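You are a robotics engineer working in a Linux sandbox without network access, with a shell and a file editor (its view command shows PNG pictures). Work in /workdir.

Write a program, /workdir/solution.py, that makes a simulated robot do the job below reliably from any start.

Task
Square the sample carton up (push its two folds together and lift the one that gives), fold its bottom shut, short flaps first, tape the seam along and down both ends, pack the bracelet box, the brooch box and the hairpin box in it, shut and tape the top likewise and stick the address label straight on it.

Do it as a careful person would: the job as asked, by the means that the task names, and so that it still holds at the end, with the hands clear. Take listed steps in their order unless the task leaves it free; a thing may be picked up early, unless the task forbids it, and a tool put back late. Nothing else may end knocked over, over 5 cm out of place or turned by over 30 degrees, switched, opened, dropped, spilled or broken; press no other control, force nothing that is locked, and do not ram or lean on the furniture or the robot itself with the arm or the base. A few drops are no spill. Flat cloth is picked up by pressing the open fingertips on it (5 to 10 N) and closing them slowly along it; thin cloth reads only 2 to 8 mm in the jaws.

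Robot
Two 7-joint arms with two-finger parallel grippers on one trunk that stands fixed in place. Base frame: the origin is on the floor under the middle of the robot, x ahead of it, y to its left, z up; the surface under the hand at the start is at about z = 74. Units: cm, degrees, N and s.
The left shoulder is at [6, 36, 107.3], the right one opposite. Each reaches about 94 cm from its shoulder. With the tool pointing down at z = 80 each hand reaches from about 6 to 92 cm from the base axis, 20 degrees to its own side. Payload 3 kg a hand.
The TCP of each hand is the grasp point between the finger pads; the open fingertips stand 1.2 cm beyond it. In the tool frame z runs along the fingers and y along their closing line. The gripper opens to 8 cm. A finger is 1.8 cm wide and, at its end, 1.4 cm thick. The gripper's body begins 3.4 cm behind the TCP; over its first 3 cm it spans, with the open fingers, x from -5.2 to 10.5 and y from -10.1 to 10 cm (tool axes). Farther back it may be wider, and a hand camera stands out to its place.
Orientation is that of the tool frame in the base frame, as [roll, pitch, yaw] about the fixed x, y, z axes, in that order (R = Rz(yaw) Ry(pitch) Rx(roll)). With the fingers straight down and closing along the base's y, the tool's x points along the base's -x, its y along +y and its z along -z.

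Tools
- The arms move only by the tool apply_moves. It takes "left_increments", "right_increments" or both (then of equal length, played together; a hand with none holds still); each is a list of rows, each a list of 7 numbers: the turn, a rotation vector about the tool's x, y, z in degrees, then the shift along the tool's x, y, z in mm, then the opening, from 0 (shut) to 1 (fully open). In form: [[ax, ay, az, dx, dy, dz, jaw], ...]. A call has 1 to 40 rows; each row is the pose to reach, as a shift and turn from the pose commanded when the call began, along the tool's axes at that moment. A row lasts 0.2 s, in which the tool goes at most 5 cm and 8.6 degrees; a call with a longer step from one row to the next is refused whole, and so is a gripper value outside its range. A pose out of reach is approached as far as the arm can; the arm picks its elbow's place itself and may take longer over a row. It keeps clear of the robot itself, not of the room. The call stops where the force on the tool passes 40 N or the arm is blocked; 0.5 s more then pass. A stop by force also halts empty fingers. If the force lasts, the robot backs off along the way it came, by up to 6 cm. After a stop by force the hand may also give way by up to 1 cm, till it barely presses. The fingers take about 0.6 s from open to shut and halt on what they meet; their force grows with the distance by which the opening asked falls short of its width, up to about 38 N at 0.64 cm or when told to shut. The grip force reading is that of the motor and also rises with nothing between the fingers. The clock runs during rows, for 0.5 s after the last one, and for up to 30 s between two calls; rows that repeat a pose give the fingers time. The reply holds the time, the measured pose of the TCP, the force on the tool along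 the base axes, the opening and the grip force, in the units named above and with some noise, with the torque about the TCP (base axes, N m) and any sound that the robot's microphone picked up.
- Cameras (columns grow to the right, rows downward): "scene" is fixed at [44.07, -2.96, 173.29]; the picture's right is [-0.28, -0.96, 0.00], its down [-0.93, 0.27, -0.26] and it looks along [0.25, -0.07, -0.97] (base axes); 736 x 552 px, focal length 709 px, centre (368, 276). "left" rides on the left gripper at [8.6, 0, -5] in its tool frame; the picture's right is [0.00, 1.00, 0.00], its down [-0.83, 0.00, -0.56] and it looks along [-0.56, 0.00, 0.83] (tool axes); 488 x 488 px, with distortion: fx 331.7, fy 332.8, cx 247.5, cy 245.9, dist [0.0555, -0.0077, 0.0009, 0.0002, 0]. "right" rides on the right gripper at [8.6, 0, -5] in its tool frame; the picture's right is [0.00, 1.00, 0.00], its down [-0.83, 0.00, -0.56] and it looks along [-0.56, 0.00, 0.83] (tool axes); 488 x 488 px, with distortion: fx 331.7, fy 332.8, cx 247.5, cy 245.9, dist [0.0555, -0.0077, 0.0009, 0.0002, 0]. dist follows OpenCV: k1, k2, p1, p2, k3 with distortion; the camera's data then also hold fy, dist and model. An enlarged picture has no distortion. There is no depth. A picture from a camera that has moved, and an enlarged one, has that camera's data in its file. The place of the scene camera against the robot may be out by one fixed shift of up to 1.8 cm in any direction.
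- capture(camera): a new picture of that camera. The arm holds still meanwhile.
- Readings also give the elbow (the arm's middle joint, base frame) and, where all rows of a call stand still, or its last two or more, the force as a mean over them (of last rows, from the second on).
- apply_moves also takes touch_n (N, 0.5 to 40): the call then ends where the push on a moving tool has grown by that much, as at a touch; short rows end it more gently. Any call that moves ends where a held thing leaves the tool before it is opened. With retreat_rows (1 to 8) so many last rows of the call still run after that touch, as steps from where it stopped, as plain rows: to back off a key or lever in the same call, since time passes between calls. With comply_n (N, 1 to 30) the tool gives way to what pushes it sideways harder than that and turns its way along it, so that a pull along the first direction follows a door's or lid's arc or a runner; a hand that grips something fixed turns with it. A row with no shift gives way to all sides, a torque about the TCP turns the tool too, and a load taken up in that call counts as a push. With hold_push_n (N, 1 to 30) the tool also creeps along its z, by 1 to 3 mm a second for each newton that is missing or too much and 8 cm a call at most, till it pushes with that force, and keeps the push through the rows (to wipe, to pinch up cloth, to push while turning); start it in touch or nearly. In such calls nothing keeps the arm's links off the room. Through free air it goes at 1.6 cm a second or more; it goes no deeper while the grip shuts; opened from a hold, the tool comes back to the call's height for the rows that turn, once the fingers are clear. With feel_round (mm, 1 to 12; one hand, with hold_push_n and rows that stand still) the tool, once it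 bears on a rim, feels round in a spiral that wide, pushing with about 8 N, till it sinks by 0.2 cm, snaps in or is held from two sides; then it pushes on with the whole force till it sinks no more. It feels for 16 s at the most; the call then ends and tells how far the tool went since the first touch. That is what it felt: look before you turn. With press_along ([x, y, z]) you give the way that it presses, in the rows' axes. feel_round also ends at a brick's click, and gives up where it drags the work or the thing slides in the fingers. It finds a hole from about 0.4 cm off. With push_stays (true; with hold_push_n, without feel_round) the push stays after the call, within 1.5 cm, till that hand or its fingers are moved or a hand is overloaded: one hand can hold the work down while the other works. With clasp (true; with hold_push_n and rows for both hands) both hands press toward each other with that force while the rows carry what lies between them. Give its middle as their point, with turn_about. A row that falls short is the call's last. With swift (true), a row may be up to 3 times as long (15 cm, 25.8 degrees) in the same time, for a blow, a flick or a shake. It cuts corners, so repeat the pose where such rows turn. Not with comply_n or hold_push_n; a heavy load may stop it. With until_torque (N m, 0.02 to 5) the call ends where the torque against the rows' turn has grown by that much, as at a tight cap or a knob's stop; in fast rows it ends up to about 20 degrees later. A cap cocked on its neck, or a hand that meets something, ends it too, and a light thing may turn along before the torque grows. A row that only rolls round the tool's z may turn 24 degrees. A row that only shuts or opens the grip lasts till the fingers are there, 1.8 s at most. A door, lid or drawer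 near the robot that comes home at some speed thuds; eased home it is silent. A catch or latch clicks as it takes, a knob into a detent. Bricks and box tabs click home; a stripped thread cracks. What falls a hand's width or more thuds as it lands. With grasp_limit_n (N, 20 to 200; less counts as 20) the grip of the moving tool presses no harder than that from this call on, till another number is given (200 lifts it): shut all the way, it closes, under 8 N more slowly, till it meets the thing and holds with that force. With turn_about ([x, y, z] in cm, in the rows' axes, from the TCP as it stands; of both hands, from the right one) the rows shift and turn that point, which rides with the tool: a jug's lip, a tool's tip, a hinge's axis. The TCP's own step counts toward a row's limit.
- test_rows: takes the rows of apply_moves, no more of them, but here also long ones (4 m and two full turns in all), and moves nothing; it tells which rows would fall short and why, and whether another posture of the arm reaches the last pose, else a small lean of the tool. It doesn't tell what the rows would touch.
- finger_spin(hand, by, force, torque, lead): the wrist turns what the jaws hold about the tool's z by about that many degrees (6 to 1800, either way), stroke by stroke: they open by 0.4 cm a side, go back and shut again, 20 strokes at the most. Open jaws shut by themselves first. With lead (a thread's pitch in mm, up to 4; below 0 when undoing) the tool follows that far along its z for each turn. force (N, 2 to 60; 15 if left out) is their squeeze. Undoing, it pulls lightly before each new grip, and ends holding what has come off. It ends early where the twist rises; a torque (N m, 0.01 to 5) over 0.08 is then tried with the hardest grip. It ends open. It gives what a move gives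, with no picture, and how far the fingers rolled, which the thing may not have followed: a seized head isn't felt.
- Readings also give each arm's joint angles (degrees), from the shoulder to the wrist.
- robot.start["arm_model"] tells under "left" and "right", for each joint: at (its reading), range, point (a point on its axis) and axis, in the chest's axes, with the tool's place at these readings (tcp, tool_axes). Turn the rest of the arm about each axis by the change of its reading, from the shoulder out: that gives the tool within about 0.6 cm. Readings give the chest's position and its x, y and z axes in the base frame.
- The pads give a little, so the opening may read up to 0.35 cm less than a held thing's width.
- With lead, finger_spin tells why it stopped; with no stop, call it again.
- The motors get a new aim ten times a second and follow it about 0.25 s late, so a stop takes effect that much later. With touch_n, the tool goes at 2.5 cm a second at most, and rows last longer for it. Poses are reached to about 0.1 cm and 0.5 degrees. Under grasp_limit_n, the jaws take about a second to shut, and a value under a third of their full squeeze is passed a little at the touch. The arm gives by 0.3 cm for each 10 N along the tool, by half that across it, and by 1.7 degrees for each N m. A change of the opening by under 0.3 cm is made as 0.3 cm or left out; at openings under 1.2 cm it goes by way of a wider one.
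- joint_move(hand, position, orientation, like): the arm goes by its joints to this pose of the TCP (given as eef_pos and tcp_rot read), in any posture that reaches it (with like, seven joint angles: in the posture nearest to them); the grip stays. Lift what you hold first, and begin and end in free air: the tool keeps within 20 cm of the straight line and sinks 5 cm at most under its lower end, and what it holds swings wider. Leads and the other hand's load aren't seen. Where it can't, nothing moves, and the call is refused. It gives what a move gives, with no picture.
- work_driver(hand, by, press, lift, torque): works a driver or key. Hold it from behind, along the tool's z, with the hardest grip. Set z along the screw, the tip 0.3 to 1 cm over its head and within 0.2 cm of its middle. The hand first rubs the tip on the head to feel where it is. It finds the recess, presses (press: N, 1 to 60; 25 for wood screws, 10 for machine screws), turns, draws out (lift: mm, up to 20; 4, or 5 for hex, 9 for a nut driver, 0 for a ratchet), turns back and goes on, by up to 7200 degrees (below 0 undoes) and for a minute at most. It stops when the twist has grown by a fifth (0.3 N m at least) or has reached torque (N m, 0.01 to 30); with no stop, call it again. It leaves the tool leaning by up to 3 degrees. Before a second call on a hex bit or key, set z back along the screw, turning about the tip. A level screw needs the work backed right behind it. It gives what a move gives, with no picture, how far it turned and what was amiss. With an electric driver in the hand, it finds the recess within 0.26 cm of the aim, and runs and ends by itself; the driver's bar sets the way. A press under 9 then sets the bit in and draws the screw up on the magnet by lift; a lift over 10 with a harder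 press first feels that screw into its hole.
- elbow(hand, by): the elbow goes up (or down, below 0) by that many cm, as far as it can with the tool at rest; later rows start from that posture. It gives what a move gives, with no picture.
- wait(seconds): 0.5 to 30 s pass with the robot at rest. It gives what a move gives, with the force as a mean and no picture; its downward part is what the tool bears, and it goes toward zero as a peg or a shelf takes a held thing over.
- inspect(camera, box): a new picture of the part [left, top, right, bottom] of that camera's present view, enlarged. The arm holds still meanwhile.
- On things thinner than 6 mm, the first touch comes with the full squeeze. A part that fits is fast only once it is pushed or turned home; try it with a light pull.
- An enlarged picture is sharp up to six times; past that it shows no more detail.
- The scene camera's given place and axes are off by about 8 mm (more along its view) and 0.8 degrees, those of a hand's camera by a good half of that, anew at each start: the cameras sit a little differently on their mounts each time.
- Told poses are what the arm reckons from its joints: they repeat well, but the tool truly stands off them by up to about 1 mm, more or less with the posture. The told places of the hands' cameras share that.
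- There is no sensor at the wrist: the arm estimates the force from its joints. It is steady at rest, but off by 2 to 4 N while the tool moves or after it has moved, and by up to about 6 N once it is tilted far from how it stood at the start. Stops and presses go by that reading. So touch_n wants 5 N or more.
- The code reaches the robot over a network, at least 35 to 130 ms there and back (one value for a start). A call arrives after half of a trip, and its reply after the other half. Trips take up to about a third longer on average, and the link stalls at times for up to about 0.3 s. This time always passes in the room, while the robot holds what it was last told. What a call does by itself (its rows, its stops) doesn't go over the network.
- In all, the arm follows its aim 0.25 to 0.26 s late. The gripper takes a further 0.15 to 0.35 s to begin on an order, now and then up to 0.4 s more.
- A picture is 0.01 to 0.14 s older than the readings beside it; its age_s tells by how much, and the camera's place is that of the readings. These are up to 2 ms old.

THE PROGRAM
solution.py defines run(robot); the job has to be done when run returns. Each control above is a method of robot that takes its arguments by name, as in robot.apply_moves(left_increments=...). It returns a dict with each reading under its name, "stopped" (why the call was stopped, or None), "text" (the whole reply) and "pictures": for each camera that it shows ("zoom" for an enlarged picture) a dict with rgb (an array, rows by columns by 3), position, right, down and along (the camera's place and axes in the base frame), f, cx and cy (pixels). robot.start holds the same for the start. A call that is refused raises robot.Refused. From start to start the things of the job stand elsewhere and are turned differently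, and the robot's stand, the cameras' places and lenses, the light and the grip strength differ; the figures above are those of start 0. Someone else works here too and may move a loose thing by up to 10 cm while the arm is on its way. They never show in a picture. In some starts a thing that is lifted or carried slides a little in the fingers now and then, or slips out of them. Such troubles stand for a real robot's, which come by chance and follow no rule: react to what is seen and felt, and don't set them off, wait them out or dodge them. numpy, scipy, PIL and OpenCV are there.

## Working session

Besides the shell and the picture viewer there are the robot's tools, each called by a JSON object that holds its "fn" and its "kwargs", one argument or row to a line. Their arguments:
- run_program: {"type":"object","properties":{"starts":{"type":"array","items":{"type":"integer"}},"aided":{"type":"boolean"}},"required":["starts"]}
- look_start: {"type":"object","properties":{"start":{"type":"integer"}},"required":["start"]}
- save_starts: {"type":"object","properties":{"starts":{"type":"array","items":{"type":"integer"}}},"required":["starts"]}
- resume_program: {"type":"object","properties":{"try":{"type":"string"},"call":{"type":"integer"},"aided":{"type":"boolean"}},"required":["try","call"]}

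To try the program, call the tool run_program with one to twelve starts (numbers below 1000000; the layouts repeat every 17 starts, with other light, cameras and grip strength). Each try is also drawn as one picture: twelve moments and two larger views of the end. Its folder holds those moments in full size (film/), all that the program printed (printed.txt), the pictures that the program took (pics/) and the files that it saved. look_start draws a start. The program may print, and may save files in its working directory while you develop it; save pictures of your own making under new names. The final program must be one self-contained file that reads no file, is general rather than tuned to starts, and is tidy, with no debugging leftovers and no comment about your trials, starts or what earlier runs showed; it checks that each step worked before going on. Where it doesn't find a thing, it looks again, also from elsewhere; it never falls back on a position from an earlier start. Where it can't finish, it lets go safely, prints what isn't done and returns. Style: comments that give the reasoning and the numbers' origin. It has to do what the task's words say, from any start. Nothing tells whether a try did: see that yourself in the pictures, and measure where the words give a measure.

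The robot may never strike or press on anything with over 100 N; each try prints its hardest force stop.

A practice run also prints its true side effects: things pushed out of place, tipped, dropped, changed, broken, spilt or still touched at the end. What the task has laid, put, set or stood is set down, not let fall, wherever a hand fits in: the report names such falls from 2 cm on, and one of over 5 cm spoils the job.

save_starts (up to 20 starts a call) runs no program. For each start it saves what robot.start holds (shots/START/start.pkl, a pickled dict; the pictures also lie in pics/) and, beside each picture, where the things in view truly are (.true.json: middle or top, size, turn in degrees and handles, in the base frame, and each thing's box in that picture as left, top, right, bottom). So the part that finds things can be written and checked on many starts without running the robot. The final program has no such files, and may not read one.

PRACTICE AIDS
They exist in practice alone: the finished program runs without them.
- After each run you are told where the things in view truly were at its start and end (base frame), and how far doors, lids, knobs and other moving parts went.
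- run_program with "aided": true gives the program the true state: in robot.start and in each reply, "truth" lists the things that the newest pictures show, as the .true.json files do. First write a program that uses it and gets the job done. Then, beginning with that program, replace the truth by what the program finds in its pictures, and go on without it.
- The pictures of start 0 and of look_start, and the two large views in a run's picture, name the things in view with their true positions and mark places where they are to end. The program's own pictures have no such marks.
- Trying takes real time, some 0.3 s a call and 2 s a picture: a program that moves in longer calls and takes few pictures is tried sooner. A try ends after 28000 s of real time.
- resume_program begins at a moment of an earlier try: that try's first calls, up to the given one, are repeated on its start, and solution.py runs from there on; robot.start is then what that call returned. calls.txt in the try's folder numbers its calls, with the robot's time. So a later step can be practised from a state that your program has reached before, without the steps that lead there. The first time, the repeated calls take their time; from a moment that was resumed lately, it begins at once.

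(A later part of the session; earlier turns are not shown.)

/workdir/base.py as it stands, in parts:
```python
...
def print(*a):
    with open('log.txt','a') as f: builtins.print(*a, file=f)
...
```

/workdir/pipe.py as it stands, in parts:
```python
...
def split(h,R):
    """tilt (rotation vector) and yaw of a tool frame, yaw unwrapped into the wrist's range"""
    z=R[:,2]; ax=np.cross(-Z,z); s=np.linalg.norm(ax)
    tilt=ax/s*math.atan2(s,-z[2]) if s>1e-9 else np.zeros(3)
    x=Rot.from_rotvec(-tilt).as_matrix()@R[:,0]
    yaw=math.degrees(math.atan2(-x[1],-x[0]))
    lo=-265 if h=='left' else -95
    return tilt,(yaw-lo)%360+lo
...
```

View /workdir/runs/127_start182/film.png

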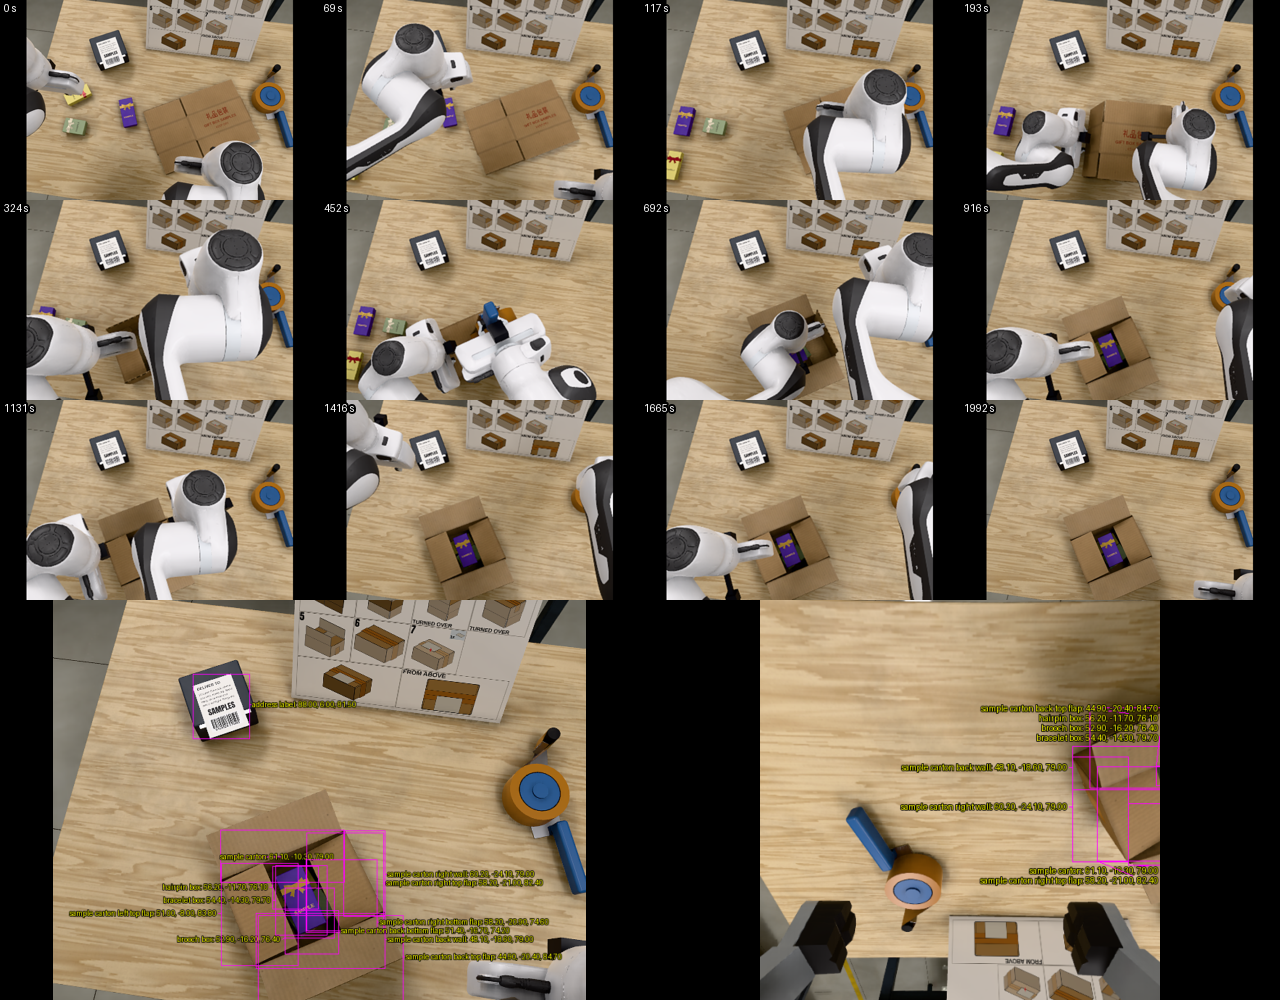

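```bash
cd /workdir && sed -n 110,620p src/d_job.py
```

```text
        """The upright carton with its long flaps spread."""
        return (lying_at(c + (TABLE + 8.7) * Z, heading), vec(LONG + 1, WIDE + 2 * FLAP + 1, 17.4))

    def work_blocks(self):
        """The room near the table that the carton, the hands and the gun will sweep."""
        blocks = [patch(self.work_place, self.SEAM, 24, 32), patch(self.work_place, self.SEAM, 50, 8)]
        if self.carton.stage == 'lying':
            blocks += [patch(pose.p, pose.heading, 37, 24.6) for pose in self.drag_way()]
            blocks += [patch(self.flat_place, -90, 48, 24.6), patch(self.flat_place, -90, 61, 4)]    # hands, camera
        return blocks

    @staticmethod
    def box_outline(name, box):
        return box.place(spots(0 * X, *BOXES[name][:2], 5))

    def obstacles(self, name):
        """What stands in the way of a hand that takes this box."""
        blocks = self.fixtures() + [(box, BOXES[other]) for other, box in self.boxes.items() if other != name]
        if self.carton.stage == 'upright':
            blocks.append(self.open_carton_block(self.carton.c, self.carton.heading))
        return blocks

    def solids(self, but=None):
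        """Everything on the table, as blocks."""
        gun = [(self.gun @ pose, size) for pose, size in (HANDLE, GUN_BODY) if but != 'gun']
        boxes = [(box, BOXES[name]) for name, box in self.boxes.items() if name != but]
        return self.fixtures() + gun + boxes + (self.carton.solids() if but != 'carton' else [])

    @staticmethod
    def box_grip(name, end, inset, lean, depth):
        """A hand's pose in the box's axes: `inset` from one end, leaning to the other, tips `depth` below the lid."""
        length, width, height = BOXES[name]
        return Pose(vec(end * (inset - length / 2), 0, height / 2 + TIP - depth), tool(end * X, lean, end * X),
                    min(OPEN, width + 2.4))

    def room_for(self, hand, pose, blocks):
        arms = self.arms
        return min(clearance(arms.outline(hand, pose), blocks), arms.spare_reach(hand, pose),
                   1 + arms.spare_roll(hand, pose) / 15)

    def packing_grips(self, name):
        """The hand's body is wider than the carton, so the TCP stays 6 cm over its floor.

        The two boxes that go on the floor are held by one end and hang aslant, so that their other end
        reaches down to it. The bracelet box goes on top of them and is held level.
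        """
        inset, lean, depth = (4.0, 0, 1.9) if name == 'bracelet' else (1.3, 20, 1.2)
        return [self.box_grip(name, end, inset, lean, depth) for end in (1, -1)]

    def parking_grips(self, name):
        return [self.box_grip(name, end, BOXES[name][0] / 2 + off, lean, 1.9)
                for lean, off in ((0, 0), (15, 0), (0, -2), (0, 2), (25, 0)) for end in (1, -1)]

    def spot_quality(self, name, box, work):
        """Room left, in cm, for a box that waits here until it is packed."""
        outline = self.box_outline(name, box)
        others = self.obstacles(name)
        room = min(clearance(outline, work), self.eyes.margin(outline).min() - 1, clearance(outline, others) - 2)
        if room > -3:
            others.append(self.open_carton_block(self.work_place, self.SEAM))
            room = min(room, max(self.room_for('left', box @ grip, others) for grip in self.packing_grips(name)))
        return room

    def boxes_in_the_way(self):
        work = self.work_blocks()
        return [name for name, box in self.boxes.items() if self.spot_quality(name, box, work) < 0.5]

    def clear_workplace(self):
        """Move a gift box out of the room that the work on the carton needs."""
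        name = max(self.boxes_in_the_way(), key=lambda name: self.boxes[name].p[1])
        work, blocks = self.work_blocks(), self.obstacles(name)

        def choose(box):
            # The left hand does it if it can; the right one only gets a box part of the way.
            return max(((min(self.room_for(hand, box @ grip, blocks), enough), hand, grip)
                        for hand, enough in (('left', 1.5), ('right', 0.5))
                        for grip in self.parking_grips(name)), key=first)

        def merit(spot):
            # Up to 2 cm of room count; beyond that, spots far out on the left leave most for the next box.
            return (min(self.spot_quality(name, spot, work), 2)
                    + 3 * min(self.room_for(hand, spot @ grip, blocks) - 1, 0)
                    + 0.02 * spot.p[1] - 1e-4 * angle_between(spot.R, self.boxes[name].R))
        hand, grip = self.take_box(name, choose)
        spot = max((lying_at((x, y, self.boxes[name].p[2]), heading) for x in range(40, 82, 2)
                    for y in range(0, 44 if hand == 'left' else 22, 2) for heading in range(0, 360, 45)), key=merit)
        self.set_box(hand, name, grip, spot)
        self.boxes[name] = self.eyes.box(name, self.eyes.look(hand), spot)

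    def slide(self, hand, way, z):
        """Press the fingertips on something whose top is at about height z and draw it along the table."""
        arms = self.arms
        arms.go(hand, way[0] + 4 * Z)
        if arms.go(hand, way[0] + 0.8 * Z, step=0.5, touch_n=12):
            raise Snag(f'something is in the way of the {hand} hand')
        if not arms.go(hand, way[0].at_height(z + TIP - 0.8), step=0.12, touch_n=6):
            raise Snag('there is nothing under the fingertips')
        arms.shift(hand, -0.25 * Z)      # 8 N, at the arm's 0.3 cm per 10 N
        sunk = (arms.aim[hand].p[2] - way[0].p[2]) * Z
        arms.go(hand, [pose + sunk for pose in way[1:]], step=1, turn=2)
        arms.shift(hand, 5 * Z)

    def nudge(self, point, shift, blocks, gap=0.6):
        """Slide a thing by this point of its top, with the hand and in the way that has most room."""
        options = [(hand, Pose(point + TIP * Z, tool(direction(yaw), lean, direction(yaw)), gap))
                   for lean in (0, 15, -15, -25, 30, 45) for hand in HANDS for yaw in range(0, 360, 20)]

        def merit(option):
            hand, pose = option
            return min(3, *(self.room_for(hand, pose + d, blocks) for d in (0, shift))) + pose.R[2, 2] * -2
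        hand, pose = self.pick(options, merit)
        self.arms.give_way(OTHER[hand], point)
        self.arms.hop({hand: pose + 8 * Z}, max(102, self.carton.height + 14))
        self.slide(hand, [pose, pose + shift], point[2])

    def free_box(self, name, choose):
        """Slide a box by its lid away from what leaves the hand no room to grasp it."""
        box, blocks = self.boxes[name], self.obstacles(name)
        near = blocks + [(pose + 1 * Z, size) for pose, size in self.carton.shape().blocks]

        def merit(shift):
            outlines = np.vstack([self.box_outline(name, box + t * shift) for t in (0.5, 1)])
            return min(choose(box + shift)[0], 1.5, 2 + 3 * clearance(outlines, near), self.eyes.margin(outlines).min())
        shift = max((d * direction(heading) for d in (4, 7, 10) for heading in range(0, 360, 30)), key=merit)
        self.nudge(box.p + BOXES[name][2] / 2 * Z, shift, blocks)
        self.boxes[name] = box + shift

    def boxes_on_edge(self):
        return [name for name, box in self.boxes.items() if box.R[2, 2] < 0.5]

    def tip_box(self):
        """Draw a box that stands on a long side over by its upper edge, as one tips a book."""
        name = self.boxes_on_edge()[0]
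        box, blocks, (_, width, height) = self.boxes[name], self.solids(but=name), BOXES[name]
        out = self.pick([box.R[:, 2], -box.R[:, 2]], lambda out: min(
            1, clearance((box + width * out).place(spots(0 * X, BOXES[name][0], 0)), blocks) / 3,
            self.eyes.margin(box.p + width * out) / 5))
        # The fingertips follow its arc to 50 degrees; it falls over by itself past 35.
        self.nudge(box.p + width / 2 * Z + (height / 2 + 0.2) * out, width * sind(50) * out - 0.8 * Z, blocks)
        self.take_stock(1)

    def close_in(self, hand, name, grip):
        """Come down over a box, looking at it on the way. False if it turns out to lie elsewhere."""
        def still_there(height):
            was = self.boxes[name]
            self.arms.go(hand, was @ grip + height * Z, settle=2)
            box = self.boxes[name] = self.eyes.box(name, self.eyes.look(hand), was)
            return np.linalg.norm(box.p - was.p) < 1 and angle_between(box.R, was.R) < 10
        if still_there(11):
            with contextlib.suppress(Snag):     # from so near, a box that has been moved may be out of view
                return still_there(3.5)
        return False

    def take_box(self, name, choose):
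        """Look at a box from above and grasp it as `choose` says (room to spare, hand, grip)."""
        arms = self.arms
        for attempt in range(5):
            if choose(self.boxes[name])[0] < 0.4 and attempt < 2:
                self.free_box(name, choose)
            _, hand, grip = choose(self.boxes[name])
            pose = self.boxes[name] @ grip
            high = max(102, self.carton.height + 14)
            if np.linalg.norm(level(arms.aim[hand].p - pose.p)) > 12 or angle_between(arms.aim[hand].R, pose.R) > 30:
                if self.carton.stage != 'upright' or np.linalg.norm(level(arms.aim[OTHER[hand]].p - pose.p)) < 30:
                    arms.park(OTHER[hand])
                arms.hop({hand: pose.at_height(high)}, high)
            if self.close_in(hand, name, grip) and not arms.go(hand, self.boxes[name] @ grip, step=0.2, touch_n=8):
                # Told to shut, the jaws would strike the card; an opening 0.7 cm under its width squeezes with 17 N.
                width = BOXES[name][1]
                arms.grip(hand, width - 0.7, grasp_limit_n=20)
                if abs(arms.width(hand) - width) < 0.45:
                    self.put_down = functools.partial(self.set_box, hand, name, grip, self.boxes[name])
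                    return hand, grip
                arms.grip(hand, grip.gap)
            arms.go(hand, arms.aim[hand].at_height(pose.p[2] + 11))
        raise Snag(f'could not grasp the {name} box')

    def carry_box(self, hand, name, grip, goal):
        """The way leaves room for the box to swing down in the jaws."""
        edges = grip.inverse().place(box_shape(name).strokes()[0])
        load = np.vstack([edges @ turned(Y, angle) for angle in (0, 30, 60)])
        self.arms.carry(hand, goal + 3 * Z, load, self.solids(but=name))

    def set_box(self, hand, name, grip, spot):
        arms, pose = self.arms, spot @ grip
        self.carry_box(hand, name, grip, pose)
        arms.go(hand, pose.opened(None) + 2 * Z)
        arms.go(hand, pose.opened(None) + (-0.3 * Z), step=0.25, touch_n=6)
        self.put_down = None
        arms.grip(hand, pose.gap)
        arms.go(hand, pose + 11 * Z, settle=2)

    def pack(self):
        """Brooch and hairpin box go side by side on the floor, the bracelet box across them.

        So all stay about 1 cm clear of the short flaps, which swing down past level when they are creased.
        """
        arms = self.arms
        name = self.next_box()
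        along, across, z, turn = self.PACKING[name]

        def choose(box):
            return max(((self.room_for('left', box @ grip, self.obstacles(name)), 'left', grip)
                        for grip in self.packing_grips(name)), key=first)

        def goal():
            k = self.carton
            return Pose(k.c + along * k.a + across * k.n + z * Z, upright(direction(k.heading + turn)))
        self.view_carton(hands=['right'], apart=24)
        _, grip = self.take_box(name, choose)
        self.carry_box('left', name, grip, goal())
        self.carton = self.eyes.carton(self.eyes.look(*HANDS), self.carton)
        arms.go('left', [goal().at_height(arms.aim['left'].p[2]), goal() + 4 * Z], step=2)
        if arms.go('left', goal(), step=0.4, touch_n=8) and arms.pose('left').p[2] > z + 1.5:
            raise Snag(f'the {name} box does not go into the carton')
        self.put_down = None
        arms.grip('left', BOXES[name][1] + 0.5)
        arms.go('left', goal().at_height(100), settle=2)
        self.note_packed(self.eyes.look('left'))
        if name not in self.packed:
            raise Snag(f'the {name} box is not in the carton')

    def next_box(self):
        return next(name for name in self.PACKING if name not in self.packed)

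    def note_packed(self, views):
        name = self.next_box()
        if any(self.eyes.shows_inside(name, view, self.carton) for view in views):
            self.packed.append(name)
            del self.boxes[name]

    # ------------------------------------------------------------ setting the carton up

    def drag_way(self):
        """Poses of the flat carton on a way to its place that passes gun, feeder and leaflet."""
        k = self.carton
        start, change = vec(*k.c[:2], k.heading), vec(*(self.flat_place - k.c)[:2], wrap(-90 - k.heading))
        things = np.vstack([self.gun.place(GUN.strokes()[0]), self.label.place(FED_LABEL.strokes()[0]),
                            self.leaflet.place(np.linspace(-21 * Y, 21 * Y, 22))])

        def way(via):
            shares = np.vstack([np.linspace((0, 0, 0), via, 5), np.linspace(via, (1, 1, 1), 5)[1:]])
            return [lying_at((x, y, 0), heading) for x, y, heading in start + shares * change]

        def merit(via):
            room = min(clearance(things, [patch(pose.p, pose.heading, 37, 24.6) for pose in way(via)]), 1.5)
            return room - 0.1 * np.linalg.norm(np.subtract(via, 0.5))
        return way(max(itertools.product((0, 0.5, 1, 1.2), (0, 0.5, 1), (0, 0.5, 1)), key=merit))

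    def drag_flat(self):
        """Slide the flat carton, under two fingertips, to where both hands reach its folds."""
        arms = self.arms
        arms.park('left')
        for attempt in range(7):
            k = self.carton
            arms.hop({'right': Pose(k.c - 6 * X + 104 * Z, upright(-X), OPEN)}, 104)
            k = self.carton = self.eyes.carton(self.eyes.look('right'), k)
            if self.lies_in_place(1.5, 4) or self.boxes_in_the_way():
                return
            # The wrist takes 70 degrees in one go, half of them to either side.
            way = [pose for pose in self.drag_way() if abs(wrap(pose.heading - k.heading)) < 71]
            turn = wrap(way[-1].heading - k.heading)
            touch = Pose(3 * X + (k.height + TIP) * Z, upright(-direction(-turn / 2 - k.heading)))
            self.slide('right', [pose @ touch for pose in way], TABLE + 1.2)
            self.carton = replace(k, c=way[-1].p, heading=way[-1].heading)
        raise Snag('the flat carton does not follow the fingers')

    def lies_in_place(self, distance, angle):
        k = self.carton
        return np.linalg.norm(k.c - self.flat_place) < distance and abs(wrap(k.heading + 90)) < angle

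    def open_tube(self):
        """Push the two folds together and lift the right one, which gives, until the creases have taken a set."""
        arms = self.arms
        self.view_carton()
        if not self.lies_in_place(2.5, 7):
            return
        k = self.carton
        h, R = k.a, upright(-k.a)
        # The left fingertips reach down to the table; the right ones meet only the upper layer's edge.
        def beside(distance, up=0):
            return {'right': Pose(k.c + distance * h + (76 + up) * Z, R, 4.8),
                    'left': Pose(k.c - distance * h + (75.25 + up) * Z, R, 4.8)}
        arms.hop(beside(21.3, 4), 100)
        arms.move(beside(21.3, 0.8), step=1)
        arms.move(beside(21.3), step=0.15)
        if not arms.move(beside(18), step=0.3, touch_n=8):
            raise Snag('the folds are not between the hands')
        fold = level(arms.pose('left').p + arms.pose('right').p) / 2 - 18.5 * h + TABLE * Z

        # A TCP is 0.8 cm from the fold that it touches; 0.8 cm further in, the hands push with 20 N.
        def right(angle, squeeze, up):
            corner = fold + 22 * h + CARD * Z + 15 * (cosd(angle) * h + sind(angle) * Z)
            return Pose(corner + (0.8 - squeeze + CARD * sind(angle)) * h + up * Z, R)

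        def left(angle, squeeze, lean):
            back = CARD * sind(angle) + 0.8 * cosd(lean) + 0.9 * sind(lean) - squeeze
            return Pose(fold - back * h + (0.05 + TIP * cosd(lean) + 0.6 * sind(lean)) * Z, tool(h, lean, -h))
        # The wall's angle, the squeeze, the left hand's lean away from the rising wall, the right TCP over its fold.
        arc = ((2, .8, 0, 1.12), (6, .8, 0, 1.12), (14, .8, 0, 1.1), (22, .4, 0, 1.0), (35, .25, 5, .7),
               (45, .25, 12, .5), (55, .25, 20, .3), (68, .25, 21, .3))
        for part, step in ((arc[:1], 0.3), (arc[1:], 0.6)):
            arms.move({'right': [right(angle, squeeze, up) for angle, squeeze, _, up in part],
                       'left': [left(angle, squeeze, lean) for angle, squeeze, lean, _ in part]},
                      step=step, turn=2, settle=2)
        arms.go('right', [right(angle, -0.3, 1) for angle in (55, 45, 35, 25)] + [right(20, -2, 1)], step=0.7)
        arms.move({'left': arms.aim['left'] + (10 * Z - 2 * h), 'right': arms.aim['right'] + 10 * Z})
        self.carton = replace(k, c=level(fold) + 18 * h, skew=20)
        self.view_carton('skew')
        if self.carton.skew < 10:
            raise Snag('the carton has not opened')

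    def stand_tube(self):
        """Take the upper bottom flap by its edge; the tube then hangs bottom up and is stood on its top flaps."""
        arms, k = self.arms, self.carton
        e = k.n
        # 1 cm right of the tube's middle, so that it hangs level.
        edge = k.c + 1 * k.a - (WALL / 2 + FLAP) * e + (k.height + 0.8) * Z

        def at(inward, z, lean, gap):
            return Pose(level(edge) + inward * e + z * Z, tool(e, lean, -k.a), gap)
        arms.park('right', high=104)
        arms.hop({'left': at(-2, edge[2], 45, OPEN)}, 100)
        arms.go('left', at(3.3, edge[2], 45, OPEN), step=1)
        arms.go('left', [at(3.3, 84, 55, 4), at(3.0, 87, 60, 1.6)], step=1, turn=3)
        arms.grip('left', 0)
        if not 0.05 < arms.width('left') < 0.8:
            raise Snag('the flap is not between the fingers')
        a, n, skew = direction(self.SEAM), direction(self.SEAM + 90), 28
        goal = Pose(self.work_place + WIDE / 2 * n - 6 * a, upright(-a))
        standing = Carton(self.work_place + WIDE / 2 * (n - direction(self.SEAM + skew)), self.SEAM, 'bottom up', skew)
        self.next_carton, self.put_down = standing, functools.partial(self.lower, 'left')
        arms.go('left', [at(8, 97, 30, None), goal.at_height(101)], step=2, turn=4)
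        self.lower('left')
        arms.grip('left', 2)
        arms.shift('left', 7 * Z)
        self.carton = standing
        self.view_carton('skew')

    def lower(self, *hands):
        """Bring the held carton straight down until it stands."""
        arms, self.put_down = self.arms, None
        drop = min(arms.aim[hand].p[2] for hand in hands) - TABLE - 4
        arms.move({hand: arms.aim[hand] + (-drop * Z) for hand in hands}, step=0.3, touch_n=6)

    def push_short_flap(self, hand, k, aside):
        """Fold a bottom short flap in with open jaws, then stay behind its wall as a fence."""
        m = k.inward(hand)
        hinge = k.c - 11 * m + k.rim * Z

        def at(inward, up, lean):
            return Pose(hinge + aside * k.n + inward * m + up * Z, tool(m, lean, -Z), OPEN)
        self.arms.go(hand, [at(-1.8, -0.5, 48), at(-1.8, 4, 52), at(0.8, 3.6, 62), at(2, 2, 63), at(2, 0.6, 55),
                            at(2, 0.2, 52), at(1.8, -0.3, 48)], step=0.7, turn=3)
        self.arms.wait(4)
        self.arms.go(hand, [at(1.5, 3.5, 50), at(-3, 3, 50), at(-3, -2, 50), at(-1.8, -2, 50)], step=1.5)

    def square_up(self):
        """The right hand holds the far wall by its flap, the left swings the end wall square and a little past.

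        The tube would spring back; the first short flap, once it is in, keeps it square.
        """
        arms, was = self.arms, self.carton
        a, n = was.a, was.n
        k = replace(was, c=was.c + WIDE / 2 * (direction(was.heading + was.skew) - n), skew=90)
        pinch = Pose(k.c + WIDE / 2 * n + 2 * a + (k.height - 1.7) * Z, tool(-a, 25, Z), 2.4)

        def wall(angle, off=0):
            along, normal = -direction(k.heading + angle), direction(k.heading + angle - 90)
            corner = k.c + 7.5 * n - 11 * a
            return Pose(corner + 7.2 * along - (1.8 + off) * normal + (k.rim - 2.2) * Z, tool(normal, 45, -Z), OPEN)
        arms.hop({'left': wall(was.skew, 3.5).at_height(108), 'right': pinch + (5 * Z + 2 * a)}, 110,
                 {'left': self.ELBOW_IN})
        arms.go('right', pinch, step=1)
        arms.grip('right', 0)
        if not 0.05 < arms.width('right') < 0.8:
            raise Snag('the far flap is not between the fingers')
        arms.go('left', wall(was.skew, 3.5))
        arms.go('left', [wall(angle) for angle in np.linspace(was.skew, 108, 9)], step=1, turn=3)
        arms.wait(6)
        arms.go('left', [wall(100), wall(90)], step=1, turn=3)
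        self.push_short_flap('left', k, 0.4)
        arms.grip('right', 2.4)
        arms.hop({'right': Pose(k.c + 14.5 * a + k.rim * Z, tool(-a, 48, -Z), OPEN)}, 110)
        self.push_short_flap('right', k, 0)
        arms.move({hand: arms.aim[hand] + (-3 * k.inward(hand)) for hand in HANDS})
        self.carton = replace(k, skew=87.4).folded(left=65, right=65)
        self.view_carton(*SHORT_FLAPS)

    def stands_in_place(self):
        return np.linalg.norm(self.carton.c - self.work_place) < 2.5 and abs(wrap(self.carton.heading - self.SEAM)) < 6

    def way_to_workplace(self):
        """The standing carton at stations on its way there. It turns by no more than a wrist takes in one go."""
        k = self.carton
        shift, turn = self.work_place - k.c, np.clip(wrap(self.SEAM - k.heading), -70, 70)
        return [replace(k, c=k.c + t * shift, heading=k.heading + t * turn) for t in np.linspace(0, 1, 9)]

    def carton_holds(self, k):
        """The hand's poses for pressing on the taped top, or else for pinching a flap that stands upright."""
        if k.stage in self.taped:
            return [Pose(k.c + (k.rim + TIP) * Z, upright(k.inward(side)), OPEN) for side in k.flaps]
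        return [Pose(k.on_flap(side, angle, 5.7, 0), upright(np.cross(up, k.inward(side))), 3)
                for side, angle in k.flaps.items() if abs(angle) < 20 for up in (Z, -Z)]

    def slide_carton(self):
        """Slide the standing carton back to the workplace. Creasing does that too, where one hand finds no hold."""
        self.view_carton()
        arms, k, stations, others = self.arms, self.carton, self.way_to_workplace(), self.solids(but='carton')
        options = list(itertools.product(HANDS, zip(*map(self.carton_holds, stations))))
        if not options:
            self.crease_short_flaps()
            return
        hand, way = self.pick(options, lambda option: min(
            3, *(self.room_for(option[0], pose, others) for pose in option[1])))
        arms.park(OTHER[hand])
        arms.hop({hand: way[0] + 5 * Z}, k.rim + 18)
        self.next_carton = stations[-1]
        if k.stage in self.taped:
            self.slide(hand, way, k.rim + CARD / 2)
        else:
            arms.go(hand, way[0], step=1)
            arms.grip(hand, 0)
            arms.go(hand, [pose.opened(0) for pose in way], step=1, turn=3, settle=2)
            arms.grip(hand, way[0].gap)
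        self.carton = stations[-1]
        self.view_carton()

    # ------------------------------------------------------------ flaps

    def crease_short_flaps(self):
        """Fold both short flaps so far past level that they rest there.

        A crease keeps about two thirds of the angle that it is held at for some seconds. Each hand
        straddles an end wall and closes its inner finger on it, with the flap in between. The top flaps
        come from farther back and lack the walls' friction, so they are pressed closer.
        """
        arms, stations = self.arms, self.way_to_workplace()
        k = self.carton
        closest = 1.3 if k.stage == 'bottom up' else 1.0

        def both(k, inner, up, gap=OPEN):
            poses = {}
            for hand in ('right', 'left'):
                m = k.inward(hand)
                # The cameras are on the near side, turned outward a little to clear each other.
                camera = -k.n * cosd(12) - m * sind(12)
                poses[hand] = Pose(k.c + (inner - gap / 2 - 11) * m + (k.rim + up) * Z, tool(m, 8, camera), gap)
            return poses

        def follow(*points, **options):
            arms.together([both(k, *point) for point in points], **options)
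        if min(k.flaps[side] for side in SHORT_FLAPS) < 40:
            arms.hop(both(k, -2.8, 4.2), k.rim + 20)
            follow((-0.5, 4.0), (1.4, 3.4), (2.4, 2.0), step=0.8)
        else:
            arms.hop(both(k, 2.4, 6), k.rim + 20)
        follow((2.4, -2.2), step=0.8, settle=2)
        pinch = closest, -2.2, 2 * closest + 0.6
        with contextlib.suppress(Slip):     # the robot takes a flap that slides along a finger for a thing lost
            follow((1.3, -2.2, 3.2), pinch, step=0.8, settle=3)
        follow(pinch, step=0.8, settle=3)
        if not self.stands_in_place():
            k = self.next_carton = stations[-1]
            arms.together([both(station, *pinch) for station in stations], step=1, turn=3)
        arms.wait(8)
        follow((2.3, -2.2), step=1, settle=5)
        follow((2.3, 6), step=1, settle=3)
        self.carton = k.folded(left=100, right=100)
        self.view_carton(*SHORT_FLAPS)
        if min(self.carton.flaps[side] for side in SHORT_FLAPS) < 86:
            raise Snag('a short flap has sprung back')
        self.creased.add(k.stage)

    def spread_long_flaps(self):
        """Bend the long flaps outward, far past where they should rest, to make room for a hand."""
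        arms = self.arms
        k = self.carton

        def both(angle, lean, inward=0, up=0):
            poses = {}
            # Leaning keeps the arms apart. The right one leans less: its wrist would come into line with the forearm.
            for hand, side, share in (('right', 'near', 0.6), ('left', 'far', 1)):
                m = k.inward(side)
                point = k.on_flap(side, angle, 5.5, 1) + (inward + 0.18) * m + up * Z
                poses[hand] = tip_at(point, tool(m, share * lean, -m), 0.9, OPEN)
            return poses
        arms.hop(both(0, 25, 2, 4), 107)
        arms.together([both(0, 25, 2)] + [both(*step) for step in (
            (0, 25), (-20, 25), (-40, 25), (-60, 15), (-80, 8), (-100, 0), (-115, 0), (-130, 0))], step=0.8, settle=2)
        arms.move(both(-60, 0, 0, 4))
        self.carton = k.folded(near=-75, far=-75)
        self.view_carton(*LONG_FLAPS)

    @staticmethod
    def behind_flap(k, side, angle, along, out=4.8):
        """Open jaws on the outside of a long flap. They may grip too well to slide, so they follow its arc.

        While the flaps point outward the fingers stand nearly upright: leaning, they would wedge the carton up.
        """
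        m = k.inward(side)
        lean = float(np.interp(angle, (-10, 10, 90), (4, 25, 38)))
        R = tool(m, lean, -Z)
        if angle < -lean:       # the flap's edge lies on the fingers' sides
            point = k.on_flap(side, angle, FLAP, -1) + (FLAP - out) * R[:, 2]
        else:
            point = k.on_flap(side, angle, out, -1)
        return tip_at(point + along * k.a, R, float(np.interp(angle + lean, (70, 110), (-0.9, 0.9))), OPEN)

    def shut_long_flaps(self):
        """Shut both long flaps, one under each hand, then hold both down with the left hand alone."""
```

```bash
cd /workdir && cat runs/127_start182/printed.txt | head -30; sed -n 300,400p runs/127_start182/calls.txt | cut -c1-220
```

```text
Setback: a short flap has sprung back
Setback: a short flap has sprung back
Setback: a short flap has sprung back
Setback: a short flap has sprung back
Setback: a short flap has sprung back
Setback: a short flap has sprung back
Setback: a short flap has sprung back
Setback: a short flap has sprung back
Setback: a short flap has sprung back
Setback: a short flap has sprung back
Setback: a short flap has sprung back
Setback: a short flap has sprung back
Not done: shutting and taping the top, sticking the label on.
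300 670.5 s apply_moves
301 670.5 s capture
302 672.3 s apply_moves
303 672.4 s capture
304 677.0 s apply_moves
305 679.7 s apply_moves
306 688.4 s apply_moves
307 689.3 s apply_moves
308 689.4 s capture
309 689.5 s capture
310 692.2 s apply_moves
311 694.7 s apply_moves
312 697.3 s apply_moves
313 699.7 s apply_moves
314 699.7 s capture
315 700.5 s apply_moves
316 702.7 s joint_move
317 705.4 s joint_move
318 707.5 s apply_moves
319 709.9 s apply_moves
320 712.0 s apply_moves
321 715.2 s apply_moves
322 716.5 s apply_moves
323 725.1 s wait
324 727.0 s apply_moves
325 730.0 s apply_moves
326 731.4 s apply_moves
327 733.9 s joint_move
328 736.4 s joint_move
329 736.4 s capture
330 736.5 s capture
331 739.7 s apply_moves
332 741.4 s apply_moves
333 742.4 s apply_moves
334 743.5 s joint_move
335 745.9 s joint_move
336 745.9 s capture
337 746.0 s capture
338 751.2 s joint_move
339 756.5 s joint_move
340 756.6 s capture
341 756.6 s capture
342 758.5 s joint_move
343 760.5 s joint_move
344 760.5 s capture
345 760.6 s capture
346 763.2 s joint_move
347 765.3 s joint_move
348 765.4 s capture
349 765.5 s capture
350 768.3 s joint_move
351 771.6 s joint_move
352 771.6 s capture
353 771.7 s capture
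354 773.6 s joint_move
355 775.5 s joint_move
356 775.6 s capture
357 775.6 s capture
358 811.5 s joint_move
359 815.8 s joint_move
360 817.5 s apply_moves
361 820.6 s apply_moves
362 822.8 s apply_moves
363 824.1 s apply_moves
364 832.7 s wait
365 834.6 s apply_moves
366 837.6 s apply_moves
367 838.9 s apply_moves
368 841.4 s joint_move
369 843.9 s joint_move
370 844.0 s capture
371 844.0 s capture
372 847.8 s apply_moves
373 849.5 s apply_moves
374 850.5 s apply_moves
375 852.0 s joint_move
376 854.0 s joint_move
377 854.0 s capture
378 854.1 s capture
379 858.2 s joint_move
380 862.9 s joint_move
381 862.9 s capture
382 863.0 s capture
383 864.8 s joint_move
384 867.0 s joint_move
385 867.1 s capture
386 867.2 s capture
387 869.0 s joint_move
388 870.8 s joint_move
389 870.9 s capture
390 871.0 s capture
391 873.8 s joint_move
392 877.1 s joint_move
393 877.2 s capture
394 877.3 s capture
395 879.3 s joint_move
396 881.2 s joint_move
397 881.3 s capture
398 881.4 s capture
399 916.1 s joint_move
400 919.4 s joint_move
```

```bash
cd /workdir && sed -n 1,216p src/b_things.py; ls runs/127_start182/pics | grep png | sed -n 60,110p | tr '\n' ' '
```

```text
# ---------------------------------------------------------------- the things' shapes

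@dataclass
class Shape:
    """What a camera sees of a thing: solid blocks (pose of the middle, size), further lines, spots of one colour.

    covers are blocks that only hide what lies behind them.
    """
    blocks: list
    lines: list = ()
    colour: str = 'wood'
    spots: np.ndarray = field(default_factory=lambda: np.zeros((0, 3)))
    covers: list = ()

    def at(self, pose):
        return Shape([(pose @ block, size) for block, size in self.blocks], [pose.place(line) for line in self.lines],
                     self.colour, pose.place(self.spots), [(pose @ block, size) for block, size in self.covers])

    def strokes(self):
        """The two ends of every short piece of the edges."""
        lines = [pose.place(line) for pose, size in self.blocks for line in block_edges(*size)] + list(self.lines)
        return np.vstack([line[:-1] for line in lines]), np.vstack([line[1:] for line in lines])

    def hides(self, points, eye):
        """Whether a block lies between each point and the eye."""
        hidden = np.zeros(len(points), bool)
        for pose, size in (*self.blocks, *self.covers):
            start, ray, half = (points - pose.p) @ pose.R, (eye - points) @ pose.R + 1e-9, np.asarray(size) / 2 - 0.02
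            crossings = np.sort([(-half - start) / ray, (half - start) / ray], axis=0)
            hidden |= np.maximum(crossings[0].max(axis=1), 0) < np.minimum(crossings[1].min(axis=1), 1)
        return hidden


@functools.cache
def block_edges(*size):
    return [np.linspace(corner, corner + size[axis] * np.eye(3)[axis], round(size[axis]) + 1)
            for corner in np.array(list(itertools.product((-0.5, 0.5), repeat=3))) * size
            for axis in range(3) if corner[axis] < 0 and size[axis] > 1]


def block(middle, size):
    return lying_at(middle, 0), size


def ring(middle, radius, start=0, end=360):
    angles = np.linspace(start, end, round(radius * (end - start) / 45) + 5)
    return np.array([middle + radius * direction(angle) for angle in angles])


def polygon(corners):
    return np.vstack([np.linspace(a, b, round(np.linalg.norm(b - a)) + 1)
                      for a, b in zip(corners, corners[1:] + corners[:1])])


def spots(middle, length, width, count=6):
    steps = np.linspace(-0.5, 0.5, count)
    return np.array([middle + vec(length * x, width * y, 0) for x in steps for y in steps])


# Colours, as the logarithms of red over green and of blue over green, less those of the table's wood.
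PALETTE = {'wood': (0, 0), 'card': (0.11, -0.17), 'print': (0.32, -0.23), 'tape': (0.24, -0.68), 'red': (1.0, 0),
           'white': (-0.13, 0.26), 'blue': (-0.48, 0.62), 'bracelet': (0.3, 1.1), 'brooch': (-0.21, 0.03),
           'hairpin': (-0.09, -0.19)}
# The light in the carton is brown, so there only the red tells the green lid from the yellow one. From, to:
SHADED_LIDS = {'bracelet': ((0, 0.7), (1.3, 3)), 'brooch': ((-0.35, -0.4), (-0.125, 0.15)),
               'hairpin': ((-0.1, -0.9), (0.01, -0.22))}

# The carton, measured between the middles of its card: hinge to hinge, wall height, flap length, thickness.
LONG, WIDE, WALL, FLAP, CARD = 22.36, 15.36, 9.6, 7.5, 0.36
SHORT_FLAPS, LONG_FLAPS = ('left', 'right'), ('near', 'far')

# Gift boxes: length, width, height. A box's axes run along these three from its middle.
BOXES = {'bracelet': vec(10.5, 5.0, 3.2), 'brooch': vec(7.5, 5.2, 3.6), 'hairpin': vec(9.5, 4.4, 3.0)}

# The tape gun's axes: from the handle's middle toward the nose, to the roll's side, and away from the steel plate.
ROLL, ROLLER = vec(13.0, 2.65, 0), vec(23.2, -3.2, 0)       # their middles; the radii are 5.35 and 1.2
NOSE_TIP = vec(24.4, 0, -2.9)       # how far the nose and the plate stand out
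TAIL = vec(-3.4, 0, 0)
HANDLE = block((0.7, 0, 0), (12.85, 2.0, 2.45))
PLATE = polygon([vec(u, v, -2.9) for u, v in ((5.3, 4), (16, 4), (24.2, -3.2), (23.5, -4.2), (19, -3.1), (5.3, -1.55))])
GUN_BODY = block((14.85, 1.8, -0.25), (19.1, 12.4, 5.3))
GUN_OUTLINE = np.vstack([ring(ROLL, 5.35), PLATE, np.linspace(-5.7 * X, 5 * X, 6)])
GUN_LEVEL = TABLE + 2.9     # the handle's height when it lies on its plate

# Its blue parts are the handle and the roll's hub. Three crossed blocks stand for the round roll.
GUN = Shape(blocks=[HANDLE],
            lines=[ring(ROLL + w * Z, radius) for w in (2.4, -2.4) for radius in (5.35, 3.64)]
            + [ring(ROLLER + (0.3, 0.1, 2.4), 1.2), PLATE],
            colour='blue',
            spots=np.vstack([spots(ROLL + 2.4 * Z, 4.4, 4.4, 4)]
                            + [spots(out * Z, 10, 1, 4) @ turned(X, angle)
                               for angle, out in ((0, 1.25), (90, 1.02), (180, 1.25), (270, 1.02))]),
            covers=[(lying_at(ROLL, angle), (7.5, 7.5, 4.8)) for angle in (0, 30, 60)]
            + [block((11, 1.2, -2.7), (11.4, 5.5, 0.4))])
# Seen from ahead, the tape's two edges on their way to the roller.
GUN_NOSE = Shape([], [np.linspace((19, -4.2, w), (23.2, -4.4, w), 9) for w in (-2.4, 2.4)], 'tape',
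                 spots(0 * X, 2.5, 4, 4) @ turned(X, 90) + (21.8, -4.4, 0))


def on_its_plate(gun):
    return gun.R[2, 2] > cosd(5) and gun.p[2] < GUN_LEVEL + 1


def gun_grip(slide=0.0, turn=0.0):
    """The hand's pose in the gun's axes. It leans so that the handle's tail bears on it: the gun is nose-heavy.

    The jaws leave the gun free to slide along itself and to turn about that tail.
    """
    tail = vec(-3.2, 0, 1.2)
    return Pose(tail + slide * X, turned(Y, turn)) @ Pose(vec(5.27, 0, 0.08) - tail, tool(X, 27, X))


# The label lies on its feeder and overhangs it. Its axes: from its middle away from the overhang, to the left, up.
LABEL, FEEDER = vec(11.4, 7.6), vec(11.8, 12.0, 7.5)
BARE_LABEL = Shape([block((0, 0, 0), (11.6, 7.7, 0.06))], (), 'white', spots(0.05 * Z, 10.4, 6.6))
FED_LABEL = replace(BARE_LABEL, blocks=BARE_LABEL.blocks + [block((3.05, 0, -3.87), (10.75, 11.8, 7.25))])

# The leaflet is a tent of card. Its axes: from the middle of its front edge to the back, to the left, up.
PANEL = Pose(vec(4.82, 0, 13.25), turned(Y, -70))
LEAFLET = Shape([(PANEL, (28.2, 42, 0.1))], (), 'white', PANEL.place(spots(0.1 * Z, 26, 40, 12)))

# The open fingers' sharp edges, in the tool's axes: the tip, both sides of the light back, and the dark pad's foot.
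FINGERS = Shape([], [np.linspace(*np.multiply(ends, (1, side, 1)), 12) for side in (-1, 1) for ends in (
    ((0.9, 4.2, 1), (0.9, 5.3, 1)), ((0.9, 4.9, 0.9), (0.9, 4.9, -0.5)), ((0.9, 5.4, 0.9), (0.9, 5.4, -0.5)),
    ((0.9, 4.9, -0.5), (-0.9, 4.9, -0.5)))])


def box_shape(name, on_side=False):
    """A box shows its lid, which ends half a centimetre over the table. It has its colour all round."""
    length, width, height = BOXES[name]
    if on_side:
        top = spots(width / 2 * Z, length - 1, height - 1) @ turned(X, 90)
    else:
        top = spots(height / 2 * Z, length - 1, width - 1)
    return Shape([block((0, 0, 0.2), (length, width, height - 0.6))], (), name, top)


@dataclass
class Carton:
    """Where the carton is and how it is folded.

    It lies (on a long wall), stands bottom up (on its open top flaps) or stands upright (on its shut bottom).
    a runs along the seam from the left end to the right one, n across it to the far side.
    skew is the angle from a to the end walls. flaps are the upper four: 0 stands open, 90 is shut.
    """
    c: np.ndarray
    heading: float
    stage: str = 'lying'
    skew: float = 2.0
    flaps: dict = field(default_factory=lambda: dict.fromkeys(SHORT_FLAPS + LONG_FLAPS, 0.0))

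    @property
    def a(self):
        return direction(self.heading)

    @property
    def n(self):
        return direction(self.heading + 90)

    @property
    def rim(self):
        """Height of the long flaps' hinges; the short flaps hinge one thickness lower."""
        return TABLE + WALL + (FLAP + 0.1 if self.stage == 'bottom up' else CARD / 2)

    @property
    def height(self):
        if self.stage == 'lying':
            return TABLE + CARD + WIDE * sind(self.skew)
        return self.rim + FLAP * max(0, *(cosd(angle) for angle in self.flaps.values()))

    @property
    def loose(self):
        """The angles that may have changed and that can be seen."""
        if self.skew < 80:
            return ('skew',)
        return LONG_FLAPS if self.flaps['near'] > 20 else ('skew',) + SHORT_FLAPS + LONG_FLAPS

    def inward(self, side):
        return {'left': self.a, 'right': -self.a, 'near': self.n, 'far': -self.n}[side]

    def folded(self, **flaps):
        return replace(self, flaps={**self.flaps, **flaps})

    def shape(self):
        """Four walls with a flap at either end; the hinges between the walls lie on their inner faces."""
        lower = 90 if self.stage == 'upright' else 0
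        across, blocks = direction(self.skew), []
        for side, along, middle, length in (('near', X, -7.5 * across, 22), ('far', -X, 7.5 * across, 22),
                                            ('left', -across, -11 * X, 15), ('right', across, 11 * X, 15)):
            inward = np.cross(Z, along)
            wall = Pose(middle - CARD / 2 * inward, np.column_stack([along, inward, Z]))
            height = WALL - 2 * CARD * (side in SHORT_FLAPS)
            blocks.append((wall, (length - 0.2, CARD, height)))
            for up, angle in ((1, self.flaps[side]), (-1, lower)):
                hinge = Pose(up * height / 2 * Z, turned(X, -up * angle))
                blocks.append((wall @ hinge @ lying_at(up * FLAP / 2 * Z, 0), (length - 2 * CARD, CARD, FLAP)))
        if self.stage == 'lying':
            # The far wall is on top and shows its print.
            return Shape(blocks, (), 'print', spots(0 * X, 9, 4) @ turned(X, 90) + 7.5 * across + CARD * Y).at(
                Pose(self.c + (TABLE + CARD + 7.5 * sind(self.skew)) * Z, np.column_stack([self.a, Z, -self.n])))
        return Shape(blocks).at(lying_at(self.c + (self.rim - WALL / 2) * Z, self.heading))

    def solids(self):
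        """Blocks that a hand has to keep clear of."""
        size = vec(LONG + CARD, WIDE + CARD, self.rim - TABLE)
        body = [(lying_at(self.c + (TABLE + size[2] / 2) * Z, self.heading), size)] if self.skew > 80 else []
        return self.shape().blocks + body

    def on_flap(self, side, angle, out, face):
        """A point on a flap at this angle, `out` from its hinge, on its inner (1) or outer (-1) face."""
        m = self.inward(side)
        along, normal = m * sind(angle) + Z * cosd(angle), m * cosd(angle) - Z * sind(angle)
        hinge = self.c - (WIDE if side in LONG_FLAPS else LONG) / 2 * m + self.rim * Z
        return hinge + out * along + face * CARD / 2 * normal
351_left.png 356_left.png 357_right.png 363_left.png 379_left.png 380_right.png 386_left.png 387_right.png 390_left.png 391_right.png 394_left.png 395_right.png 398_left.png 399_right.png 403_left.png 404_right.png 407_left.png 408_right.png 422_left.png 423_right.png 429_left.png 430_right.png 434_left.png 435_right.png 438_left.png 439_right.png 442_left.png 443_right.png 446_left.png 447_right.png 450_left.png 451_right.png 465_left.png 466_right.png 472_left.png 473_right.png 477_left.png 478_right.png 481_left.png 482_right.png 485_left.png 486_right.png 489_left.png 490_right.png 493_left.png 494_right.png 508_left.png 509_right.png 515_left.png 516_right.png 520_left.png 
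```

```bash
cd /workdir && ls runs/127_start182/pics | grep png | sed -n 44,62p | tr '\n' ' '; python3 - <<'E'
import cv2,numpy as np,glob
fs=sorted(glob.glob('runs/127_start182/pics/*.png'))
fs=[f for f in fs if 300<=int(f.split('/')[-1][:3])<=380]
print([f.split('/')[-1] for f in fs])
ims=[]
for f in fs:
    im=cv2.imread(f); im=cv2.resize(im,(380,380)); cv2.putText(im,f.split('/')[-1],(5,20),0,.6,(0,0,255),2); ims.append(im)
while len(ims)%4: ims.append(ims[0]*0)
cv2.imwrite('view/a182.jpg',np.vstack([np.hstack(ims[i:i+4]) for i in range(0,len(ims),4)]))
E
```

```text
300_left.png 301_right.png 304_right.png 308_left.png 310_left.png 314_left.png 315_right.png 320_left.png 323_right.png 328_left.png 330_left.png 335_left.png 336_right.png 342_left.png 344_right.png 349_left.png 351_left.png 356_left.png 357_right.png ['300_left.png', '301_right.png', '304_right.png', '308_left.png', '310_left.png', '314_left.png', '315_right.png', '320_left.png', '323_right.png', '328_left.png', '330_left.png', '335_left.png', '336_right.png', '342_left.png', '344_right.png', '349_left.png', '351_left.png', '356_left.png', '357_right.png', '363_left.png', '379_left.png', '380_right.png']
```

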